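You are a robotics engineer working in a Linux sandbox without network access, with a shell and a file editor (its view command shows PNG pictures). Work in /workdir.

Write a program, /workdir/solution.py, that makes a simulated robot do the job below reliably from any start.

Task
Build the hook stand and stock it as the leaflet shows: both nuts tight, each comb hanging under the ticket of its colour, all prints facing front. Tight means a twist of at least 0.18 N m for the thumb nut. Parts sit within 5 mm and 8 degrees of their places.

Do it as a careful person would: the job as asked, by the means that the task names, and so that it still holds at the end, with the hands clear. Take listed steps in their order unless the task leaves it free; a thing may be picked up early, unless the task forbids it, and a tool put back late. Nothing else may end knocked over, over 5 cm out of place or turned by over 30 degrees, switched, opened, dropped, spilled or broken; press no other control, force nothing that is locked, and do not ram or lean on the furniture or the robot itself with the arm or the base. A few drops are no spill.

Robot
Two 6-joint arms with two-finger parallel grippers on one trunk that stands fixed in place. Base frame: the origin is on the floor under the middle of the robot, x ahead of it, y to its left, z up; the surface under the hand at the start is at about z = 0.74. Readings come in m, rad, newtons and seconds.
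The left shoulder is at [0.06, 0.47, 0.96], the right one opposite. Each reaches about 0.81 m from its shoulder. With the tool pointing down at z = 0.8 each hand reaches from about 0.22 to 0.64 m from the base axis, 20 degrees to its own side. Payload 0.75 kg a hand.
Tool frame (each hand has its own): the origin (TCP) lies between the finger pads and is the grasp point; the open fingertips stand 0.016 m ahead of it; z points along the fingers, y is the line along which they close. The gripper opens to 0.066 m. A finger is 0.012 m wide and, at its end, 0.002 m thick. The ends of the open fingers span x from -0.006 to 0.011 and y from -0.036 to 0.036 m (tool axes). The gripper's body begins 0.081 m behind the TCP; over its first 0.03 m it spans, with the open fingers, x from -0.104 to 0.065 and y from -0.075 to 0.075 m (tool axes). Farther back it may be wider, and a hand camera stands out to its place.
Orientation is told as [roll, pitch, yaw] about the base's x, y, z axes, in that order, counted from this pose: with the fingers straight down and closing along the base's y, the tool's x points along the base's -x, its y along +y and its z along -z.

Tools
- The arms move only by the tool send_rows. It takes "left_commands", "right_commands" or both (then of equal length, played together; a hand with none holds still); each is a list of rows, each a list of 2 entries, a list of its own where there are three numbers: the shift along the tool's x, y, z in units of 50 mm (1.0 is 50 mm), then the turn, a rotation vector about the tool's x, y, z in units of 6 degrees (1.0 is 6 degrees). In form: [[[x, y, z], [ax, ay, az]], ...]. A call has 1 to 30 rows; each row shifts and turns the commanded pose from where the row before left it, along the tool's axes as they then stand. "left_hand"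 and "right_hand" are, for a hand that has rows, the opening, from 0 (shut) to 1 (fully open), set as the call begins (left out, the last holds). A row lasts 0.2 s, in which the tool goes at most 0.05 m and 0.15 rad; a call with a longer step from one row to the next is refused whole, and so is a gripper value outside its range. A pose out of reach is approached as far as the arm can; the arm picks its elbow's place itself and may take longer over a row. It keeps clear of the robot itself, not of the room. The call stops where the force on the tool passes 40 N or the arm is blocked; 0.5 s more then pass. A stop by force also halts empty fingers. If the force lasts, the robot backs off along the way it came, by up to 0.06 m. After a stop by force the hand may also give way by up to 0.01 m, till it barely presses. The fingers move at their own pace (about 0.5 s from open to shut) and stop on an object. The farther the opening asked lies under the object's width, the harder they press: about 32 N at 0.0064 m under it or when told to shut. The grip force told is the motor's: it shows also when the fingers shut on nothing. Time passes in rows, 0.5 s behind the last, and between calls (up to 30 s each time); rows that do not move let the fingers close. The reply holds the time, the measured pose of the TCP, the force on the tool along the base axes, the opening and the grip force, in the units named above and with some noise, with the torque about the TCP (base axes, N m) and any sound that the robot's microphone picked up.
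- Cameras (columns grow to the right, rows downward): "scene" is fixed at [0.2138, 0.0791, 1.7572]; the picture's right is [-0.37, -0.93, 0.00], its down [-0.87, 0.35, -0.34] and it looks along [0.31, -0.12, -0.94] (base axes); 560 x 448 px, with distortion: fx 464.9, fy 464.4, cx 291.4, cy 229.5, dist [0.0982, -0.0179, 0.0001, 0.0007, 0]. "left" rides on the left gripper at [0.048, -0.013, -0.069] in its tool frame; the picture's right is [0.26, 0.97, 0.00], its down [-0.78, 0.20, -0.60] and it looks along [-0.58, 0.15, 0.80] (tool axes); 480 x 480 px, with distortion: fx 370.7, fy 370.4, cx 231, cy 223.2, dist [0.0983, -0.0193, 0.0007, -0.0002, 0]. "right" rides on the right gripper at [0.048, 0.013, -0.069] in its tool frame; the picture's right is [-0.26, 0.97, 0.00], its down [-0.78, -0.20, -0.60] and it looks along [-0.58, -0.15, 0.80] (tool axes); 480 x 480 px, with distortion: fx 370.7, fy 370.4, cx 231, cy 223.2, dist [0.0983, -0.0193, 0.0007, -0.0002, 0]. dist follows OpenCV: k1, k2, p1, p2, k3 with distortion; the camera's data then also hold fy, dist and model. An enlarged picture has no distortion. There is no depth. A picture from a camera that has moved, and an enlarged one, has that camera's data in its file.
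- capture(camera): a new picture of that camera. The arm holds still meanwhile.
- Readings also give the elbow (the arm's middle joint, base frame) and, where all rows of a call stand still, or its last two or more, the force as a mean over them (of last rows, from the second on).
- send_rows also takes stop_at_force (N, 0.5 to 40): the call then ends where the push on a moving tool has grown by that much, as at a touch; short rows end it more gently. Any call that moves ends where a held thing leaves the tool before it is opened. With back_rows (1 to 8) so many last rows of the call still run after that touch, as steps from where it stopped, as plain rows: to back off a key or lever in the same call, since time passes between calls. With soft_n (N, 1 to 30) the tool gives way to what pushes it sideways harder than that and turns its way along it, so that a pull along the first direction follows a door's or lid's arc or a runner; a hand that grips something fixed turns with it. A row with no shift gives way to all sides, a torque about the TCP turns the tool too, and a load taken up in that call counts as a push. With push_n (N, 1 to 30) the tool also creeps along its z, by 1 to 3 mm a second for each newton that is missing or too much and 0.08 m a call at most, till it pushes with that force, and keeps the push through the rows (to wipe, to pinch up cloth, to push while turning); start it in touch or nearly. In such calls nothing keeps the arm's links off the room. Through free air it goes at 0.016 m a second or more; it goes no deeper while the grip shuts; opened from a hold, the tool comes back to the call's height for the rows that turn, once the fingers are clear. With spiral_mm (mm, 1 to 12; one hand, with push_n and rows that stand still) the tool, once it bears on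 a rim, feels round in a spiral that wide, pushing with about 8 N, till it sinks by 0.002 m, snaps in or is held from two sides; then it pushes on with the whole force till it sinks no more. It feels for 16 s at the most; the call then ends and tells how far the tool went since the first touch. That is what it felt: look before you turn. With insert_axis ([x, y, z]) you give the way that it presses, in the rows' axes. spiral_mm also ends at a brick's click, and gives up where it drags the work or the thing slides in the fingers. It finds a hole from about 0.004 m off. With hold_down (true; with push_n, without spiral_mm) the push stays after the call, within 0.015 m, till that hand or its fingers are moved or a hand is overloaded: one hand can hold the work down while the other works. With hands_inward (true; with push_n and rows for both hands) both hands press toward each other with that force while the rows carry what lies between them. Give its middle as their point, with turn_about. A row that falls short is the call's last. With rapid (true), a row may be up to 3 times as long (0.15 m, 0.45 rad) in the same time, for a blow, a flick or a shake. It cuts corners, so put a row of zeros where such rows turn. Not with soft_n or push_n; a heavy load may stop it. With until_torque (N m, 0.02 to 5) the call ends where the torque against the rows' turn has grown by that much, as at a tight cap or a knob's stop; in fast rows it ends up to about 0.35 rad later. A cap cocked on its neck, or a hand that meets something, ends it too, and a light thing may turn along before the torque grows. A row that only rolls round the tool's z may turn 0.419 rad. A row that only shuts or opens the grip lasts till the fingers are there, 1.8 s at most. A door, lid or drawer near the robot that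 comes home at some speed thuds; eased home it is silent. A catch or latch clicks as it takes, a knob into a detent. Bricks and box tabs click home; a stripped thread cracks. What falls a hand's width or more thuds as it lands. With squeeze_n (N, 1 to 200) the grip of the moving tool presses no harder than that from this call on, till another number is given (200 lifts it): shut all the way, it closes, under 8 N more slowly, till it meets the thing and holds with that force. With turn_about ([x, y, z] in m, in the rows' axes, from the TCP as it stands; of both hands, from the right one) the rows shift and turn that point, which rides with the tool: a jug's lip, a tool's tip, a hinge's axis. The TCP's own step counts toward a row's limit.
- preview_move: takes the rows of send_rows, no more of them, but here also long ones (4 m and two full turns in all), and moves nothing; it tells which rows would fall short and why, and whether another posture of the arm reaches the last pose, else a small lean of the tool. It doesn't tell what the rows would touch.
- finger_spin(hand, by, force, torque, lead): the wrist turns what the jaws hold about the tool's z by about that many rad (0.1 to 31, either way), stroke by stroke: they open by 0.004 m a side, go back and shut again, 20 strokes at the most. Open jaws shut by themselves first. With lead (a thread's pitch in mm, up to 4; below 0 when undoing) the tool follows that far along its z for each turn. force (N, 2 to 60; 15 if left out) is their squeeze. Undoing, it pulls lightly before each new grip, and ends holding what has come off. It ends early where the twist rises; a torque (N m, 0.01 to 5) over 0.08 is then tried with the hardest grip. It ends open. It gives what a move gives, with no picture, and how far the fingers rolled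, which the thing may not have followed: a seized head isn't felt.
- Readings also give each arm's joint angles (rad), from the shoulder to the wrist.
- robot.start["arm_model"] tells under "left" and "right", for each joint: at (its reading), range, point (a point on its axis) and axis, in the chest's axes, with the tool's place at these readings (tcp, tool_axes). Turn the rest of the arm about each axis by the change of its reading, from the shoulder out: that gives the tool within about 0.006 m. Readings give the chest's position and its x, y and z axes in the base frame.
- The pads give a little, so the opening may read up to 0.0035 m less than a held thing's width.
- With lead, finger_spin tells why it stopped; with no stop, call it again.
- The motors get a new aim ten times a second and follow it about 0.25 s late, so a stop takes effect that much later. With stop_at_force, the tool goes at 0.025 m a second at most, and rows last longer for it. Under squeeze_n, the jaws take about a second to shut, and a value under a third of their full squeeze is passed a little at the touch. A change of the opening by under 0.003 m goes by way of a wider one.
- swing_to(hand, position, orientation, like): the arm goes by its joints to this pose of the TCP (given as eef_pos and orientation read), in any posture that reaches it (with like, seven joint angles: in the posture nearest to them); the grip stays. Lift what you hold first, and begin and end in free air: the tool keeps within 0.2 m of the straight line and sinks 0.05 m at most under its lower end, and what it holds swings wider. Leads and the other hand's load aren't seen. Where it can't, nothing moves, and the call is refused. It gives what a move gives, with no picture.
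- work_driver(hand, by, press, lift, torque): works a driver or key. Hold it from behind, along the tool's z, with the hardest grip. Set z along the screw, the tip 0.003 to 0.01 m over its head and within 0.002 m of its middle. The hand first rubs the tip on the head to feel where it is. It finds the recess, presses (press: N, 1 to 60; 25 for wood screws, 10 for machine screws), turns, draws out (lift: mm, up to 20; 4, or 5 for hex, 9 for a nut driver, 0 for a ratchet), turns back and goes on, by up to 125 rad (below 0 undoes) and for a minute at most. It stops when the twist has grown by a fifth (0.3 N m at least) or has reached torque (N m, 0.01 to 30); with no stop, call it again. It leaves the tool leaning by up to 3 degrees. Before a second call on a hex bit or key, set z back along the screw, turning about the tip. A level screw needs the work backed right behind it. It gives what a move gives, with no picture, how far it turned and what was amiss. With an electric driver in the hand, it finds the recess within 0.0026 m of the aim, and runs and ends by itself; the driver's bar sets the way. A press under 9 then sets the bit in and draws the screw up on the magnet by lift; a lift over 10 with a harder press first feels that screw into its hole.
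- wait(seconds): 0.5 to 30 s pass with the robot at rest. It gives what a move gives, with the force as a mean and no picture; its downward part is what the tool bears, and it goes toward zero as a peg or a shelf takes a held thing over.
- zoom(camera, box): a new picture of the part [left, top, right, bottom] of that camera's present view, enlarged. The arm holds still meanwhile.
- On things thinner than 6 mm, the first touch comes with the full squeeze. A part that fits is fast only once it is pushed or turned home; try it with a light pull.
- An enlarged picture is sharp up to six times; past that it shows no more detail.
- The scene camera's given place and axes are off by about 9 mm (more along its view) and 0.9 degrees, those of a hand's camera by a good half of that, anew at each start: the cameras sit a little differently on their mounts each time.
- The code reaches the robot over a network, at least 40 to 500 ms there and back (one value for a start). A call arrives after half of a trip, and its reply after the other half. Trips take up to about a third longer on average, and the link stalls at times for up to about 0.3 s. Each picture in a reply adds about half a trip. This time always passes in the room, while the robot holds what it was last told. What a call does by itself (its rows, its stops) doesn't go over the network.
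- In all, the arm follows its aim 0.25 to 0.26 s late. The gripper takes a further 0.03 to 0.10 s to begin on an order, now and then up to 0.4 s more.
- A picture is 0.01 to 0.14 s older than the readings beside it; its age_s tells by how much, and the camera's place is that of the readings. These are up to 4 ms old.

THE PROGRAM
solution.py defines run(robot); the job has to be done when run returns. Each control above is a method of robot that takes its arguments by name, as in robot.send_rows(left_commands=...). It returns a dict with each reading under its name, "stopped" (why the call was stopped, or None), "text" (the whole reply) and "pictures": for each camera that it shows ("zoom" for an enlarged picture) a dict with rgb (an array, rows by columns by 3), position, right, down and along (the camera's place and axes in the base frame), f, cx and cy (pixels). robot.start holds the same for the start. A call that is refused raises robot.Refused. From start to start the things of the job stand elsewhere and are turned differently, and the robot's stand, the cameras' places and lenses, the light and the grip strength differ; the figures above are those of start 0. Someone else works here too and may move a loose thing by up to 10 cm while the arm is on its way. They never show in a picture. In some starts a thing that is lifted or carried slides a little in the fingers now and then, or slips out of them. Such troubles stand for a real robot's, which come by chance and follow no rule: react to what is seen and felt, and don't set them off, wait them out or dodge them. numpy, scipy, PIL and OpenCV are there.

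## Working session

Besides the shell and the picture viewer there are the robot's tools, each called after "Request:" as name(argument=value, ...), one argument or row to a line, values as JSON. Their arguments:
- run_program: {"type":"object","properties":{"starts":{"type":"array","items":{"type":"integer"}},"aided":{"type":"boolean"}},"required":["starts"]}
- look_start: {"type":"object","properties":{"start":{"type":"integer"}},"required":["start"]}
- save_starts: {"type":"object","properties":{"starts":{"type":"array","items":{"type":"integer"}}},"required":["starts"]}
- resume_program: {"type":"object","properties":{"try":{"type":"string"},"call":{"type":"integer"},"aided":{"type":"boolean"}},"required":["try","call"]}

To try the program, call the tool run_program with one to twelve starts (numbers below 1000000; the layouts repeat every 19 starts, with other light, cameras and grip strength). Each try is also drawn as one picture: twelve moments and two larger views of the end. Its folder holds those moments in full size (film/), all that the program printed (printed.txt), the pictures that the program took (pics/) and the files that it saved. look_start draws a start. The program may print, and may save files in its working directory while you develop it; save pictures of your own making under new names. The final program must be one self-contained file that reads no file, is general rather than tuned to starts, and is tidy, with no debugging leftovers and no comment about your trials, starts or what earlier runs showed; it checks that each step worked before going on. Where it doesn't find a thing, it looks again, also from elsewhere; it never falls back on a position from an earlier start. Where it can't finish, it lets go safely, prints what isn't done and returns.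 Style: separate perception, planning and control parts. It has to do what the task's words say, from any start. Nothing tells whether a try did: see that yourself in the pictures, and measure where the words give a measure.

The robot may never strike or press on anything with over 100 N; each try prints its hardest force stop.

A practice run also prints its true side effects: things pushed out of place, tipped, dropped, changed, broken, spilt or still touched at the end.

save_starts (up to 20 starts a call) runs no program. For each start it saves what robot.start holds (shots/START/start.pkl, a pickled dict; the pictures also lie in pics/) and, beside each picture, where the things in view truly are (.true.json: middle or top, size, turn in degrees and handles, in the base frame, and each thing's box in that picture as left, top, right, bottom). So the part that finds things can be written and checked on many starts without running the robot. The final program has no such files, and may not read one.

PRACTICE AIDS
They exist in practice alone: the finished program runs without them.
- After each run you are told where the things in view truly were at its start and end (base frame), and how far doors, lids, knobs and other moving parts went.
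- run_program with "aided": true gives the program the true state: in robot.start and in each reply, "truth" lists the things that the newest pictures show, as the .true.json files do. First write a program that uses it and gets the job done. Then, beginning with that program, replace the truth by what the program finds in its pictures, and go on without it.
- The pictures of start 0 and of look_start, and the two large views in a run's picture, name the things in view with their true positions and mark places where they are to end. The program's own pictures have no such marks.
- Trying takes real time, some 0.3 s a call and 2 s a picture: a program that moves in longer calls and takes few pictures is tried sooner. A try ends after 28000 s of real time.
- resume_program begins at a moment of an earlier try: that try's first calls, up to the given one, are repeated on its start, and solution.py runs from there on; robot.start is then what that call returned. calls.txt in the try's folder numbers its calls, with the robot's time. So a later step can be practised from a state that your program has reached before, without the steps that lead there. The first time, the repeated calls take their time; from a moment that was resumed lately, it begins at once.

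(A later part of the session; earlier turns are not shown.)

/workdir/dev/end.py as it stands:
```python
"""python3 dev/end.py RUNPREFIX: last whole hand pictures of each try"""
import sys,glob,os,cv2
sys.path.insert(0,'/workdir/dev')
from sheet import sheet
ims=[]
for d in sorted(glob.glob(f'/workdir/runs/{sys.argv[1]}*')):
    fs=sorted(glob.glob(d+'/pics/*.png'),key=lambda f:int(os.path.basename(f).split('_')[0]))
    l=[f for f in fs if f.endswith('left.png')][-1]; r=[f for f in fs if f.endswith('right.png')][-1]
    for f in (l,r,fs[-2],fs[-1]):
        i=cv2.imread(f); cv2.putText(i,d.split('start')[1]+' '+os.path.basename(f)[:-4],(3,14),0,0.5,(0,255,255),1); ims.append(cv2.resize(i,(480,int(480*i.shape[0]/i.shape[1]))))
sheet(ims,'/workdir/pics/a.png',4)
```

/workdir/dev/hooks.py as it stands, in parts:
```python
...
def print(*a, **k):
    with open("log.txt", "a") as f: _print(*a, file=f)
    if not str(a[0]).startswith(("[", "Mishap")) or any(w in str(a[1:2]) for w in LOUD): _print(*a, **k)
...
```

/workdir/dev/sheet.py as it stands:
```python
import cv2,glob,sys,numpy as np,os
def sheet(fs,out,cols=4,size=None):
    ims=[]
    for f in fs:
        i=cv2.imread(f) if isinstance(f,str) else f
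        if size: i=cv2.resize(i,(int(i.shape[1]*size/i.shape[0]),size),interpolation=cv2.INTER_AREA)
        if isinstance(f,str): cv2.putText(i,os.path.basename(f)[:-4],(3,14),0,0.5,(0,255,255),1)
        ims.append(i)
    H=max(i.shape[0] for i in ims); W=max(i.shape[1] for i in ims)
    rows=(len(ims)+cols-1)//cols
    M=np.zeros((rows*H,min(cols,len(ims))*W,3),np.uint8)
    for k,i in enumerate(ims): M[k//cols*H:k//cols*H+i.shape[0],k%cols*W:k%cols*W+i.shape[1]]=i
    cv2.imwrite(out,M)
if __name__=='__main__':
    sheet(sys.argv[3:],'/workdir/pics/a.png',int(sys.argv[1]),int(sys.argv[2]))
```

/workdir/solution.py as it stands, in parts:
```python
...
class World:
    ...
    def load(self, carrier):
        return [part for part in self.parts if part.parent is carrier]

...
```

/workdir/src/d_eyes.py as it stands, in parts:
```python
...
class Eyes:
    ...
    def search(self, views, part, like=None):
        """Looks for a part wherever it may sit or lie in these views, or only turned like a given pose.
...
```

View /workdir/pics/a.png

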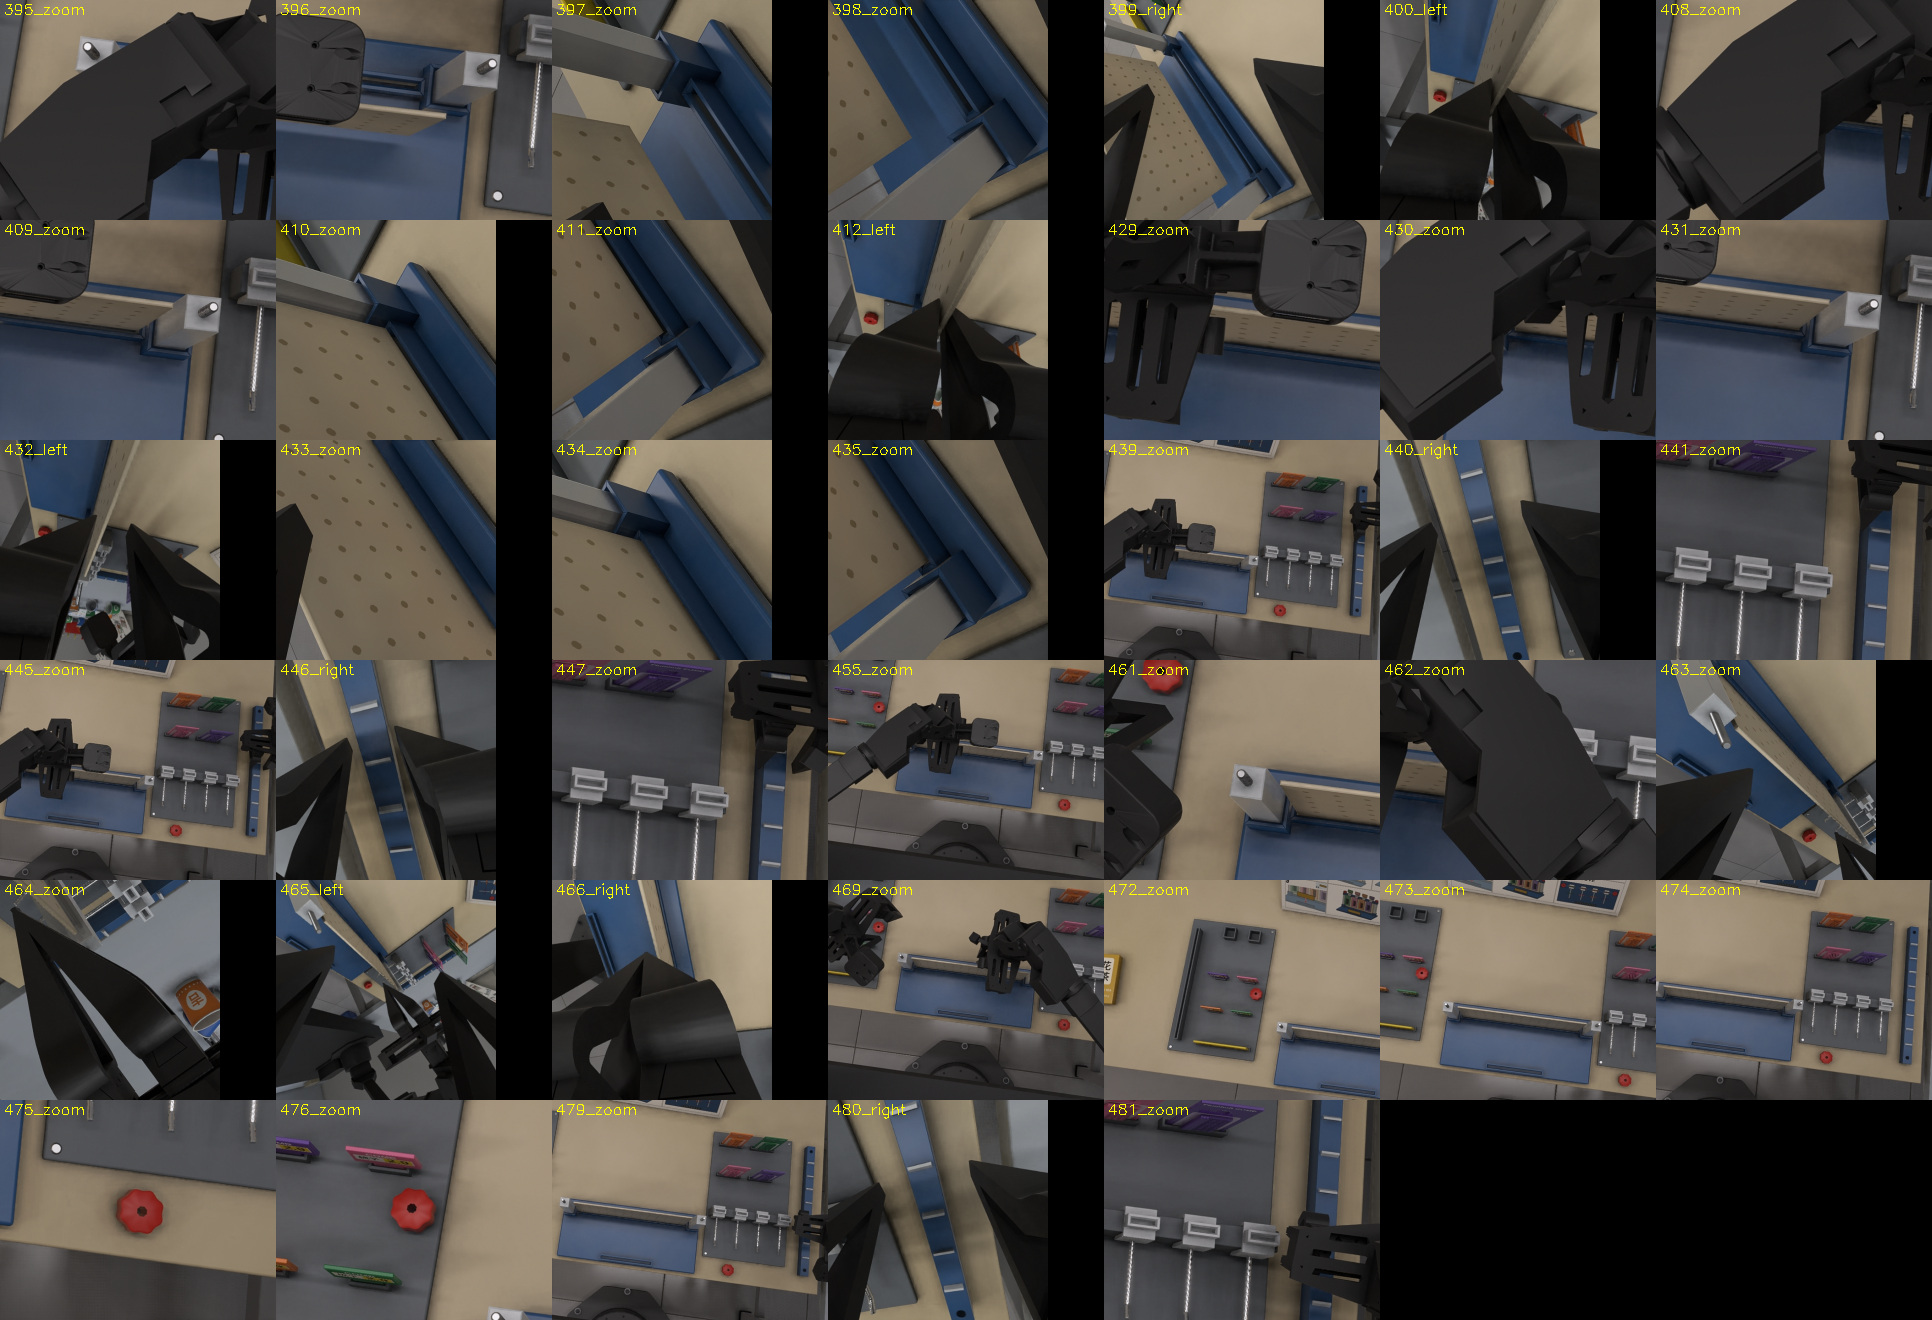

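Request:
run_program(
  starts=[1020,1021,1022,1023],
)

```text
start 1020: the program ran to its end; ended at 1776 s after 1274 calls; force stops 0; side effects: none; picture: runs/058_start1020/film.png
truly, at the start (base frame, m): hook stand base middle [0.568, 0.047, 0.762], turned -93.0 degrees; upright middle [0.605, 0.295, 0.829], turned -90.0 degrees; upright middle [0.605, 0.355, 0.829], turned -90.0 degrees; dotted back panel middle [0.47, 0.43, 0.812], turned 0.0 degrees; hook bar middle [0.408, 0.056, 0.751], turned -98.0 degrees; display hook middle [0.384, -0.183, 0.779], turned -90.0 degrees; green comb middle [0.597, -0.285, 0.801], turned -90.0 degrees; green ticket middle [0.415, 0.29, 0.766], turned -90.0 degrees; display hook middle [0.384, -0.235, 0.779], turned -90.0 degrees; pink comb middle [0.517, -0.205, 0.801], turned -90.0 degrees; pink ticket middle [0.495, 0.29, 0.766], turned -90.0 degrees; display hook middle [0.384, -0.287, 0.779], turned -90.0 degrees; orange comb middle [0.597, -0.205, 0.801], turned -90.0 degrees; orange ticket middle [0.415, 0.36, 0.766], turned -90.0 degrees; display hook middle [0.384, -0.339, 0.779], turned -90.0 degrees; purple comb middle [0.517, -0.285, 0.801], turned -90.0 degrees
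truly, at the end (base frame, m): hook stand base middle [0.388, 0.03, 0.762], turned -90.0 degrees; upright middle [0.43, 0.18, 0.837], turned -180.0 degrees; upright middle [0.43, -0.119, 0.837], turned -90.0 degrees; dotted back panel middle [0.433, 0.03, 0.82], turned -90.0 degrees; hook bar middle [0.431, 0.03, 0.9], turned -90.0 degrees; display hook middle [0.395, -0.073, 0.902], turned -90.0 degrees; green comb middle [0.38, 0.131, 0.854], turned -90.0 degrees; green ticket middle [0.427, 0.131, 0.933], turned -90.0 degrees; display hook middle [0.394, 0.131, 0.902], turned -90.0 degrees; pink comb middle [0.378, 0.063, 0.854], turned -89.0 degrees; pink ticket middle [0.428, 0.063, 0.933], turned -90.0 degrees; display hook middle [0.394, 0.063, 0.902], turned -90.0 degrees; orange comb middle [0.382, -0.004, 0.854], turned -89.0 degrees; orange ticket middle [0.428, -0.004, 0.933], turned -90.0 degrees; display hook middle [0.394, -0.004, 0.902], turned -90.0 degrees; purple comb middle [0.381, -0.073, 0.854], turned -89.0 degrees
Mishap: the upright is not where it should be.
Mishap: the nut is not where it should be.
Mishap: the nut lies otherwise than thought.
The stand is built and stocked.

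start 1021: the program ran to its end; ended at 1986 s after 1345 calls; force stops 1, the hardest at 40 N; side effects: none; picture: runs/058_start1021/film.png
truly, at the start (base frame, m): hook stand base middle [0.518, 0.08, 0.762], turned 88.0 degrees; upright middle [0.605, 0.345, 0.829], turned -90.0 degrees; upright middle [0.605, 0.405, 0.829], turned -90.0 degrees; dotted back panel middle [0.47, 0.48, 0.812], turned 0.0 degrees; hook bar middle [0.292, 0.094, 0.751], turned 90.0 degrees; display hook middle [0.384, -0.133, 0.779], turned -90.0 degrees; green comb middle [0.597, -0.235, 0.801], turned -90.0 degrees; green ticket middle [0.415, 0.34, 0.766], turned -90.0 degrees; display hook middle [0.384, -0.185, 0.779], turned -90.0 degrees; pink comb middle [0.517, -0.155, 0.801], turned -90.0 degrees; pink ticket middle [0.495, 0.34, 0.766], turned -90.0 degrees; display hook middle [0.384, -0.237, 0.779], turned -90.0 degrees; orange comb middle [0.597, -0.155, 0.801], turned -90.0 degrees; orange ticket middle [0.415, 0.41, 0.766], turned -90.0 degrees; display hook middle [0.384, -0.289, 0.779], turned -90.0 degrees; purple comb middle [0.517, -0.235, 0.801], turned -90.0 degrees
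truly, at the end (base frame, m): hook stand base middle [0.373, 0.076, 0.762], turned -90.0 degrees; upright middle [0.416, 0.227, 0.837], turned 179.0 degrees; upright middle [0.415, -0.074, 0.837], turned -92.0 degrees; dotted back panel middle [0.418, 0.076, 0.82], turned -90.0 degrees; hook bar middle [0.415, 0.078, 0.9], turned 89.0 degrees; display hook middle [0.378, -0.025, 0.902], turned -91.0 degrees; green comb middle [0.365, 0.179, 0.854], turned -91.0 degrees; green ticket middle [0.413, 0.179, 0.933], turned -91.0 degrees; display hook middle [0.38, 0.179, 0.902], turned -91.0 degrees; pink comb middle [0.363, 0.113, 0.854], turned -91.0 degrees; pink ticket middle [0.413, 0.112, 0.933], turned -91.0 degrees; display hook middle [0.379, 0.112, 0.902], turned -91.0 degrees; orange comb middle [0.362, 0.043, 0.854], turned -90.0 degrees; orange ticket middle [0.412, 0.043, 0.933], turned -91.0 degrees; display hook middle [0.378, 0.043, 0.902], turned -91.0 degrees; purple comb middle [0.362, -0.025, 0.854], turned -90.0 degrees
The stand is built and stocked.

start 1022: the program ran to its end; ended at 1813 s after 1323 calls; force stops 0; side effects: none; picture: runs/058_start1022/film.png
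truly, at the start (base frame, m): hook stand base middle [0.594, -0.056, 0.762], turned -85.0 degrees; upright middle [0.655, 0.195, 0.829], turned -90.0 degrees; upright middle [0.655, 0.255, 0.829], turned -90.0 degrees; dotted back panel middle [0.52, 0.33, 0.812], turned 0.0 degrees; hook bar middle [0.458, -0.063, 0.751], turned -91.0 degrees; display hook middle [0.434, -0.283, 0.779], turned -90.0 degrees; green comb middle [0.647, -0.385, 0.801], turned -90.0 degrees; green ticket middle [0.465, 0.19, 0.766], turned -90.0 degrees; display hook middle [0.434, -0.335, 0.779], turned -90.0 degrees; pink comb middle [0.567, -0.305, 0.801], turned -90.0 degrees; pink ticket middle [0.545, 0.19, 0.766], turned -90.0 degrees; display hook middle [0.434, -0.387, 0.779], turned -90.0 degrees; orange comb middle [0.647, -0.305, 0.801], turned -90.0 degrees; orange ticket middle [0.465, 0.26, 0.766], turned -90.0 degrees; display hook middle [0.421, -0.518, 0.754], turned 75.0 degrees; purple comb middle [0.567, -0.385, 0.801], turned -90.0 degrees
truly, at the end (base frame, m): hook stand base middle [0.394, -0.034, 0.762], turned -91.0 degrees; upright middle [0.438, 0.115, 0.837], turned -91.0 degrees; upright middle [0.435, -0.184, 0.837], turned -1.0 degrees; dotted back panel middle [0.437, -0.035, 0.82], turned -91.0 degrees; hook bar middle [0.437, -0.035, 0.9], turned -90.0 degrees; display hook middle [0.4, -0.07, 0.902], turned -90.0 degrees; green comb middle [0.386, 0.066, 0.854], turned -90.0 degrees; green ticket middle [0.435, 0.066, 0.933], turned -90.0 degrees; display hook middle [0.401, -0.001, 0.902], turned -90.0 degrees; pink comb middle [0.384, -0.001, 0.854], turned -91.0 degrees; pink ticket middle [0.435, -0.001, 0.933], turned -90.0 degrees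; display hook middle [0.401, 0.066, 0.902], turned -90.0 degrees; orange comb middle [0.386, -0.069, 0.854], turned -91.0 degrees; orange ticket middle [0.434, -0.07, 0.933], turned -90.0 degrees; display hook middle [0.4, -0.136, 0.902], turned -90.0 degrees; purple comb middle [0.386, -0.137, 0.854], turned -88.0 degrees
The stand is built and stocked.

start 1023: the program ran to its end; ended at 1153 s after 935 calls; force stops 0; side effects: none; picture: runs/058_start1023/film.png
truly, at the start (base frame, m): hook stand base middle [0.591, -0.103, 0.762], turned -92.0 degrees; upright middle [0.605, 0.145, 0.829], turned -90.0 degrees; upright middle [0.605, 0.205, 0.829], turned -90.0 degrees; dotted back panel middle [0.47, 0.28, 0.812], turned 0.0 degrees; hook bar middle [0.425, -0.1, 0.751], turned -92.0 degrees; display hook middle [0.384, -0.333, 0.779], turned -90.0 degrees; green comb middle [0.597, -0.435, 0.801], turned -90.0 degrees; green ticket middle [0.415, 0.14, 0.766], turned -90.0 degrees; display hook middle [0.384, -0.385, 0.779], turned -90.0 degrees; pink comb middle [0.517, -0.355, 0.801], turned -90.0 degrees; pink ticket middle [0.495, 0.14, 0.766], turned -90.0 degrees; display hook middle [0.405, -0.442, 0.774], turned 77.0 degrees; orange comb middle [0.597, -0.355, 0.801], turned -90.0 degrees; orange ticket middle [0.415, 0.21, 0.766], turned -90.0 degrees; display hook middle [0.384, -0.489, 0.779], turned -90.0 degrees; purple comb middle [0.517, -0.435, 0.801], turned -90.0 degrees
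truly, at the end (base frame, m): hook stand base middle [0.359, -0.087, 0.762], turned -90.0 degrees; upright middle [0.402, 0.063, 0.837], turned -91.0 degrees; upright middle [0.401, -0.236, 0.837], turned 179.0 degrees; dotted back panel middle [0.398, -0.087, 0.82], turned -90.0 degrees; hook bar middle [0.401, -0.086, 0.9], turned -90.0 degrees; display hook middle [0.364, -0.052, 0.903], turned -91.0 degrees; green comb middle [0.597, -0.435, 0.801], turned -90.0 degrees; green ticket middle [0.415, 0.14, 0.766], turned -90.0 degrees; display hook middle [0.365, 0.017, 0.903], turned -91.0 degrees; pink comb middle [0.517, -0.355, 0.801], turned -90.0 degrees; pink ticket middle [0.495, 0.14, 0.766], turned -90.0 degrees; display hook middle [0.405, -0.442, 0.774], turned 77.0 degrees; orange comb middle [0.597, -0.355, 0.801], turned -90.0 degrees; orange ticket middle [0.415, 0.21, 0.766], turned -90.0 degrees; display hook middle [0.364, -0.121, 0.903], turned -89.0 degrees; purple comb middle [0.517, -0.435, 0.801], turned -90.0 degrees
Mishap: no hook can be brought to its place.
Mishap: no hook can be brought to its place.
Mishap: no hook can be brought to its place.
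Mishap: no hook can be brought to its place.
Mishap: no hook can be brought to its place.
Mishap: no hook can be brought to its place.
Mishap: no hook can be brought to its place.
Mishap: no hook can be brought to its place.
Mishap: no hook can be brought to its place.
Mishap: no hook can be brought to its place.
Not in place: hook, comb, comb, comb, comb, ticket, ticket, ticket, ticket, sign.
```

```bash
cd /workdir && cmp solution.py keep/final_v1.py && echo same && rm -f pics/a.png; python3 dev/end.py 058; ls -la pics/a.png; wc -l solution.py
```

```text
same
-rw-r--r-- 1 agent agent 4602185 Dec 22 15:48 pics/a.png
3023 solution.py
```

View /workdir/pics/a.png

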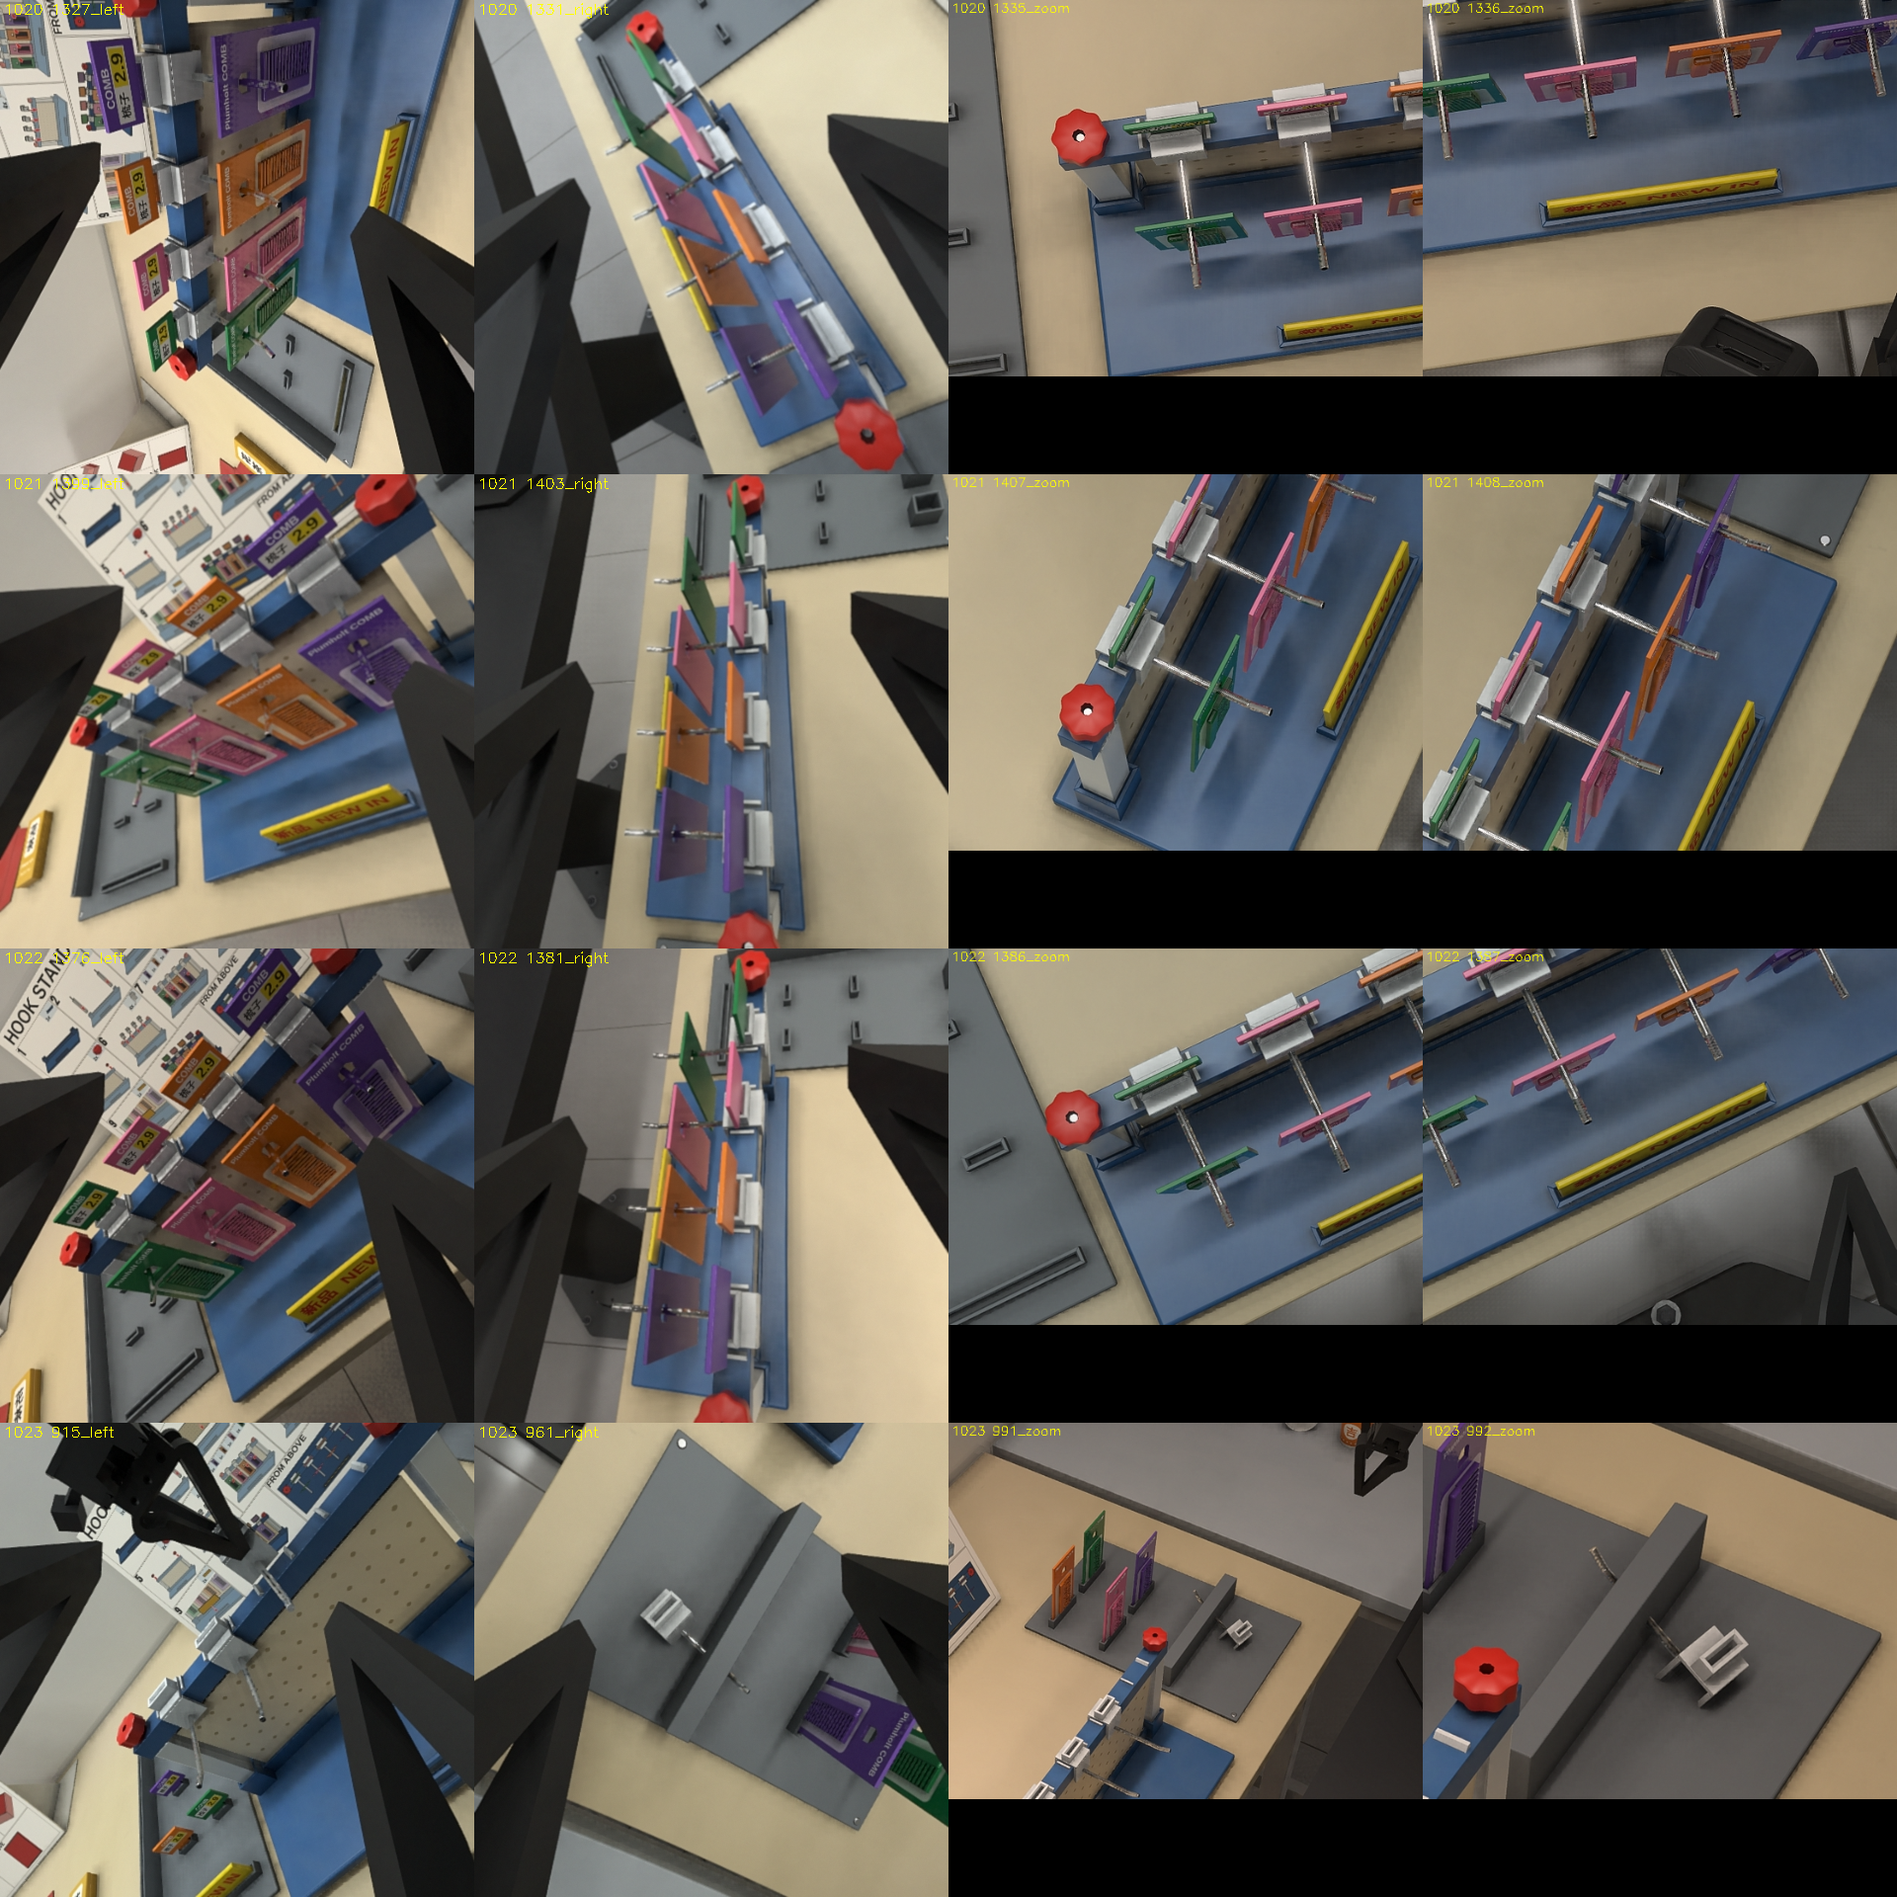

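```bash
cd /workdir && ls; ls tries 2>/dev/null | tail -20; cat dev/end.py
```

```text
batch.sh
build.sh
dev
exp
keep
mk.sh
pics
runs
shots
solution.py
src
src_old
start0
"""python3 dev/end.py RUNPREFIX: last whole hand pictures of each try"""
import sys,glob,os,cv2
sys.path.insert(0,'/workdir/dev')
from sheet import sheet
ims=[]
for d in sorted(glob.glob(f'/workdir/runs/{sys.argv[1]}*')):
    fs=sorted(glob.glob(d+'/pics/*.png'),key=lambda f:int(os.path.basename(f).split('_')[0]))
    l=[f for f in fs if f.endswith('left.png')][-1]; r=[f for f in fs if f.endswith('right.png')][-1]
    for f in (l,r,fs[-2],fs[-1]):
        i=cv2.imread(f); cv2.putText(i,d.split('start')[1]+' '+os.path.basename(f)[:-4],(3,14),0,0.5,(0,255,255),1); ims.append(cv2.resize(i,(480,int(480*i.shape[0]/i.shape[1]))))
sheet(ims,'/workdir/pics/a.png',4)
```

```bash
cd /workdir && ls -d runs/058*; d=$(ls -d runs/058*1021); ls $d; cat $d/printed.txt; grep -n -i -E "stop|force" $d/calls.txt | grep -v -i "stop_at_force" | head -20; sed -n 1,5p $d/calls.txt
```

```text
runs/058_start1020
runs/058_start1021
runs/058_start1022
runs/058_start1023
calls.txt
film
film.png
pics
printed.txt
solution.py
The stand is built and stocked.
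1 3.6 s send_rows
2 6.6 s send_rows
3 6.9 s capture
4 8.3 s zoom
5 8.8 s zoom
```

```bash
cd /workdir && for d in runs/056* runs/057* runs/058*; do echo "== $d"; cat $d/printed.txt | head -30; done; grep -n -E "open\(|pickle|imwrite|truth|np\.load|np\.save|import os" solution.py | head
```

```text
== runs/056_start1012
Mishap: the nut is not where it should be.
Mishap: the nut is not where it should be.
The stand is built and stocked.
== runs/056_start1013
Mishap: the nut is not where it should be.
Mishap: the upright is not where it should be.
The stand is built and stocked.
== runs/056_start1014
Mishap: the base lies otherwise than thought.
Mishap: the sign went in askew.
The stand is built and stocked.
== runs/056_start1015
Mishap: the fingers did not close on the nut as they should.
The stand is built and stocked.
== runs/057_start1016
Mishap: the upright is not where it should be.
The stand is built and stocked.
== runs/057_start1017
Mishap: the nut lies otherwise than thought.
The stand is built and stocked.
== runs/057_start1018
The stand is built and stocked.
== runs/057_start1019
Mishap: the base is not where it should be.
Mishap: the left arm was stopped: stopped in row 3 (right hand): the held thing left the tool; the commanded pose is now the measured one.
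Mishap: the bar is not where it should be.
Mishap: something is in the way of the right hand.
Mishap: the bar lies otherwise than thought.
Mishap: something is in the way of the right hand.
The stand is built and stocked.
== runs/058_start1020
Mishap: the upright is not where it should be.
Mishap: the nut is not where it should be.
Mishap: the nut lies otherwise than thought.
The stand is built and stocked.
== runs/058_start1021
The stand is built and stocked.
== runs/058_start1022
The stand is built and stocked.
== runs/058_start1023
Mishap: no hook can be brought to its place.
Mishap: no hook can be brought to its place.
Mishap: no hook can be brought to its place.
Mishap: no hook can be brought to its place.
Mishap: no hook can be brought to its place.
Mishap: no hook can be brought to its place.
Mishap: no hook can be brought to its place.
Mishap: no hook can be brought to its place.
Mishap: no hook can be brought to its place.
Mishap: no hook can be brought to its place.
Not in place: hook, comb, comb, comb, comb, ticket, ticket, ticket, ticket, sign.
```

```bash
cd /workdir && python3 - <<'E'
import glob,re
for d in sorted(glob.glob('runs/*')):
    m=re.search(r'start(\d+)',d)
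    if m and int(m.group(1))%19==16: print(d)
for d in sorted(glob.glob('shots/*')):
    try:
        if int(d.split('/')[-1])%19==16: print(d)
    except: pass
E
ls -lt exp | head -20; ls -lt keep | head; ls -la src; ls runs | wc -l; ls runs | tail -40
```

```text
runs/011_start16
runs/029_start16
runs/029_start35
runs/032_start16
runs/035_start54
runs/040_start54
runs/041_start54
runs/042_start54
runs/043_start54
runs/049_start111
runs/052_start244
runs/053_start320
runs/055_start1004
runs/058_start1023
shots/111
shots/130
shots/149
shots/16
shots/54
total 84
-rw-r--r-- 1 agent agent  970 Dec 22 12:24 sv.py
-rw-r--r-- 1 agent agent 1017 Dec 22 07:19 sg2.py
-rw-r--r-- 1 agent agent 1167 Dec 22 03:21 lift.py
-rw-r--r-- 1 agent agent  174 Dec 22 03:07 sg.py
-rw-r--r-- 1 agent agent 1782 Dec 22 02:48 spi.py
-rw-r--r-- 1 agent agent  988 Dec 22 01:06 go.py
-rw-r--r-- 1 agent agent 1513 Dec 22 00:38 fr2.py
-rw-r--r-- 1 agent agent 1495 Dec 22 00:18 fr1.py
-rw-r--r-- 1 agent agent 2065 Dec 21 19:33 nut2.py
-rw-r--r-- 1 agent agent 1085 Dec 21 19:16 nut1.py
-rw-r--r-- 1 agent agent  142 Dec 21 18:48 e11.py
-rw-r--r-- 1 agent agent 1208 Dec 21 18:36 e10.py
-rw-r--r-- 1 agent agent  213 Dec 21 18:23 e9.py
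-rw-r--r-- 1 agent agent  271 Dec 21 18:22 e8.py
-rw-r--r-- 1 agent agent 1141 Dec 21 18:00 e7.py
-rw-r--r-- 1 agent agent 1737 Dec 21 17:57 e6.py
-rw-r--r-- 1 agent agent 2096 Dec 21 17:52 e5.py
-rw-r--r-- 1 agent agent 1328 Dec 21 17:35 e4.py
-rw-r--r-- 1 agent agent  793 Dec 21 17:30 e3.py
total 160
drwxr-xr-x 2 agent agent   4096 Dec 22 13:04 src_v1
-rw-r--r-- 1 agent agent 159476 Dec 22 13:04 final_v1.py
total 184
drwxr-xr-x  2 agent agent  4096 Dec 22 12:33 .
drwxr-xr-x 11 agent agent  4096 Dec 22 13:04 ..
-rw-r--r--  1 agent agent 10363 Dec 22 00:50 a_geometry.py
-rw-r--r--  1 agent agent 21749 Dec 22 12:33 b_parts.py
-rw-r--r--  1 agent agent 25409 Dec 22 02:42 c_vision.py
-rw-r--r--  1 agent agent 18934 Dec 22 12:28 d_eyes.py
-rw-r--r--  1 agent agent 33591 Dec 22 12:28 e_plan.py
-rw-r--r--  1 agent agent 17263 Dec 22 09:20 f_arm.py
-rw-r--r--  1 agent agent 20741 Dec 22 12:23 g_skills.py
-rw-r--r--  1 agent agent 11426 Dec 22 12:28 h_job.py
154
053_start242
053_start261
053_start280
053_start299
053_start305
053_start307
053_start311
053_start312
053_start314
053_start319
053_start320
053_start321
054_start242
054_start305
054_start307
054_start312
055_start1000
055_start1001
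055_start1002
055_start1003
055_start1004
055_start1005
055_start1006
055_start1007
055_start1008
055_start1009
055_start1010
055_start1011
056_start1012
056_start1013
056_start1014
056_start1015
057_start1016
057_start1017
057_start1018
057_start1019
058_start1020
058_start1021
058_start1022
058_start1023
```

```bash
cd /workdir && for s in 16 54 111 130 149; do echo == $s; ls shots/$s shots/$s/pics | tr '\n' ' '; echo; python3 - <<E
import json,glob
seen=set()
for f in glob.glob('shots/$s/pics/*.true.json'):
    j=json.load(open(f))
    L=j if isinstance(j,list) else j.get('things',j)
    for t in L:
        n=json.dumps(t)
        if 'hook' in n.lower()[:60]:
            k={a:b for a,b in t.items() if a!='box'}
            s=json.dumps(k)
            if s not in seen: seen.add(s); print(s[:260])
E
done; for r in 040 041 042 043; do echo "== $r"; wc -l runs/${r}_start54/solution.py runs/${r}_start54/calls.txt | head -2; tail -5 runs/${r}_start54/printed.txt | cut -c1-200; done
```

```text
== 16
shots/16: pics start.pkl  shots/16/pics: 000_left.json 000_left.png 000_left.true.json 000_right.json 000_right.png 000_right.true.json 000_scene.json 000_scene.png 000_scene.true.json 
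{"name": "hook stand base", "centre": [0.591, -0.103, 0.762], "size": [0.34, 0.145, 0.044], "yaw": -92.0, "tilt": 0, "foot_top_z": [0.74, 0.784]}
{"name": "hook bar", "centre": [0.425, -0.1, 0.751], "size": [0.328, 0.02, 0.023], "yaw": -92.0, "tilt": 0, "foot_top_z": [0.74, 0.763]}
{"name": "display hook", "centre": [0.384, -0.333, 0.779], "size": [0.028, 0.099, 0.04], "yaw": -90.0, "tilt": 0, "foot_top_z": [0.759, 0.799]}
{"name": "display hook", "centre": [0.384, -0.385, 0.779], "size": [0.028, 0.099, 0.04], "yaw": -90.0, "tilt": 0, "foot_top_z": [0.759, 0.799]}
{"name": "display hook", "centre": [0.405, -0.442, 0.774], "size": [0.028, 0.099, 0.04], "yaw": 77.0, "tilt": 25, "foot_top_z": [0.735, 0.813]}
{"name": "display hook", "centre": [0.384, -0.489, 0.779], "size": [0.028, 0.099, 0.04], "yaw": -90.0, "tilt": 0, "foot_top_z": [0.759, 0.799]}
== 54
shots/54: pics start.pkl  shots/54/pics: 000_left.json 000_left.png 000_left.true.json 000_right.json 000_right.png 000_right.true.json 000_scene.json 000_scene.png 000_scene.true.json 
{"name": "hook stand base", "centre": [0.591, -0.103, 0.762], "size": [0.34, 0.145, 0.044], "yaw": -92.0, "tilt": 0, "foot_top_z": [0.74, 0.784]}
{"name": "hook bar", "centre": [0.425, -0.1, 0.751], "size": [0.328, 0.02, 0.023], "yaw": -92.0, "tilt": 0, "foot_top_z": [0.74, 0.763]}
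{"name": "display hook", "centre": [0.384, -0.333, 0.779], "size": [0.028, 0.099, 0.04], "yaw": -90.0, "tilt": 0, "foot_top_z": [0.759, 0.799]}
{"name": "display hook", "centre": [0.384, -0.385, 0.779], "size": [0.028, 0.099, 0.04], "yaw": -90.0, "tilt": 0, "foot_top_z": [0.759, 0.799]}
{"name": "display hook", "centre": [0.405, -0.442, 0.774], "size": [0.028, 0.099, 0.04], "yaw": 77.0, "tilt": 25, "foot_top_z": [0.735, 0.813]}
{"name": "display hook", "centre": [0.384, -0.489, 0.779], "size": [0.028, 0.099, 0.04], "yaw": -90.0, "tilt": 0, "foot_top_z": [0.759, 0.799]}
== 111
shots/111: pics start.pkl  shots/111/pics: 000_left.json 000_left.png 000_left.true.json 000_right.json 000_right.png 000_right.true.json 000_scene.json 000_scene.png 000_scene.true.json 
{"name": "hook stand base", "centre": [0.591, -0.103, 0.762], "size": [0.34, 0.145, 0.044], "yaw": -92.0, "tilt": 0, "foot_top_z": [0.74, 0.784]}
{"name": "hook bar", "centre": [0.425, -0.099, 0.751], "size": [0.328, 0.02, 0.023], "yaw": -92.0, "tilt": 0, "foot_top_z": [0.74, 0.763]}
{"name": "display hook", "centre": [0.384, -0.333, 0.779], "size": [0.028, 0.099, 0.04], "yaw": -90.0, "tilt": 0, "foot_top_z": [0.759, 0.799]}
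{"name": "display hook", "centre": [0.384, -0.385, 0.779], "size": [0.028, 0.099, 0.04], "yaw": -90.0, "tilt": 0, "foot_top_z": [0.759, 0.799]}
{"name": "display hook", "centre": [0.405, -0.442, 0.774], "size": [0.028, 0.099, 0.04], "yaw": 77.0, "tilt": 25, "foot_top_z": [0.735, 0.813]}
{"name": "display hook", "centre": [0.384, -0.489, 0.779], "size": [0.028, 0.099, 0.04], "yaw": -90.0, "tilt": 0, "foot_top_z": [0.759, 0.799]}
== 130
shots/130: pics start.pkl  shots/130/pics: 000_left.json 000_left.png 000_left.true.json 000_right.json 000_right.png 000_right.true.json 000_scene.json 000_scene.png 000_scene.true.json 
{"name": "hook stand base", "centre": [0.591, -0.103, 0.762], "size": [0.34, 0.145, 0.044], "yaw": -92.0, "tilt": 0, "foot_top_z": [0.74, 0.784]}
{"name": "hook bar", "centre": [0.425, -0.099, 0.751], "size": [0.328, 0.02, 0.023], "yaw": -92.0, "tilt": 0, "foot_top_z": [0.74, 0.763]}
{"name": "display hook", "centre": [0.384, -0.333, 0.779], "size": [0.028, 0.099, 0.04], "yaw": -90.0, "tilt": 0, "foot_top_z": [0.759, 0.799]}
{"name": "display hook", "centre": [0.384, -0.385, 0.779], "size": [0.028, 0.099, 0.04], "yaw": -90.0, "tilt": 0, "foot_top_z": [0.759, 0.799]}
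{"name": "display hook", "centre": [0.405, -0.442, 0.774], "size": [0.028, 0.099, 0.04], "yaw": 77.0, "tilt": 25, "foot_top_z": [0.735, 0.813]}
{"name": "display hook", "centre": [0.384, -0.489, 0.779], "size": [0.028, 0.099, 0.04], "yaw": -90.0, "tilt": 0, "foot_top_z": [0.759, 0.799]}
== 149
shots/149: pics start.pkl  shots/149/pics: 000_left.json 000_left.png 000_left.true.json 000_right.json 000_right.png 000_right.true.json 000_scene.json 000_scene.png 000_scene.true.json 
{"name": "hook stand base", "centre": [0.591, -0.103, 0.762], "size": [0.34, 0.145, 0.044], "yaw": -92.0, "tilt": 0, "foot_top_z": [0.74, 0.784]}
{"name": "hook bar", "centre": [0.425, -0.1, 0.751], "size": [0.328, 0.02, 0.023], "yaw": -92.0, "tilt": 0, "foot_top_z": [0.74, 0.763]}
{"name": "display hook", "centre": [0.384, -0.333, 0.779], "size": [0.028, 0.099, 0.04], "yaw": -90.0, "tilt": 0, "foot_top_z": [0.759, 0.799]}
{"name": "display hook", "centre": [0.384, -0.385, 0.779], "size": [0.028, 0.099, 0.04], "yaw": -90.0, "tilt": 0, "foot_top_z": [0.759, 0.799]}
{"name": "display hook", "centre": [0.405, -0.442, 0.774], "size": [0.028, 0.099, 0.04], "yaw": 77.0, "tilt": 25, "foot_top_z": [0.735, 0.813]}
{"name": "display hook", "centre": [0.384, -0.489, 0.779], "size": [0.028, 0.099, 0.04], "yaw": -90.0, "tilt": 0, "foot_top_z": [0.759, 0.799]}
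== 040
  3183 runs/040_start54/solution.py
    63 runs/040_start54/calls.txt
[44 93s 100r] TROUBLE Trouble('the right arm was stopped: stopped in row 6 (right hand): the force on the tool passed its limit at 43 N (the readings are from after the stop); the commanded pose is no
[45 95s 101r] TROUBLE Trouble('the right arm was stopped: stopped in row 7 (right hand): the held thing left the tool; the commanded pose is now the measured one') ['disengage:2653', 'undock:2419', 'f
[63 126s 142r] TROUBLE Moved('the hook lies otherwise than thought') ['carry:2639', 'pick:2406', 'grip:2361', 'approach:2350']
halted at sign call 63
real 142 cpu 51
== 041
  3189 runs/041_start54/solution.py
    45 runs/041_start54/calls.txt
[45 94s 51r] TROUBLE Trouble('the right arm was stopped: stopped in row 1 (right hand): the force on the tool passed its limit at 43 N (the readings are from after the stop); the commanded pose is now
halted at sign call 45
real 51 cpu 4
== 042
  3185 runs/042_start54/solution.py
    54 runs/042_start54/calls.txt
[43 94s 21r] TROUBLE Trouble('the right arm was stopped: stopped in row 9 (right hand): the held thing left the tool; the commanded pose is now the measured one') ['pick:2411', 'undock:2421', 'follow:
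halted at sign call 54
real 73 cpu 41
== 043
  3202 runs/043_start54/solution.py
    72 runs/043_start54/calls.txt
[72 120s 47r] TROUBLE Trouble('the right arm was stopped: stopped in row 1 (right hand): the held thing left the tool; the commanded pose is now the measured one') ['carry:2641', 'pick:2411', 'undock:
halted at sign call 72
real 47 cpu 3
```

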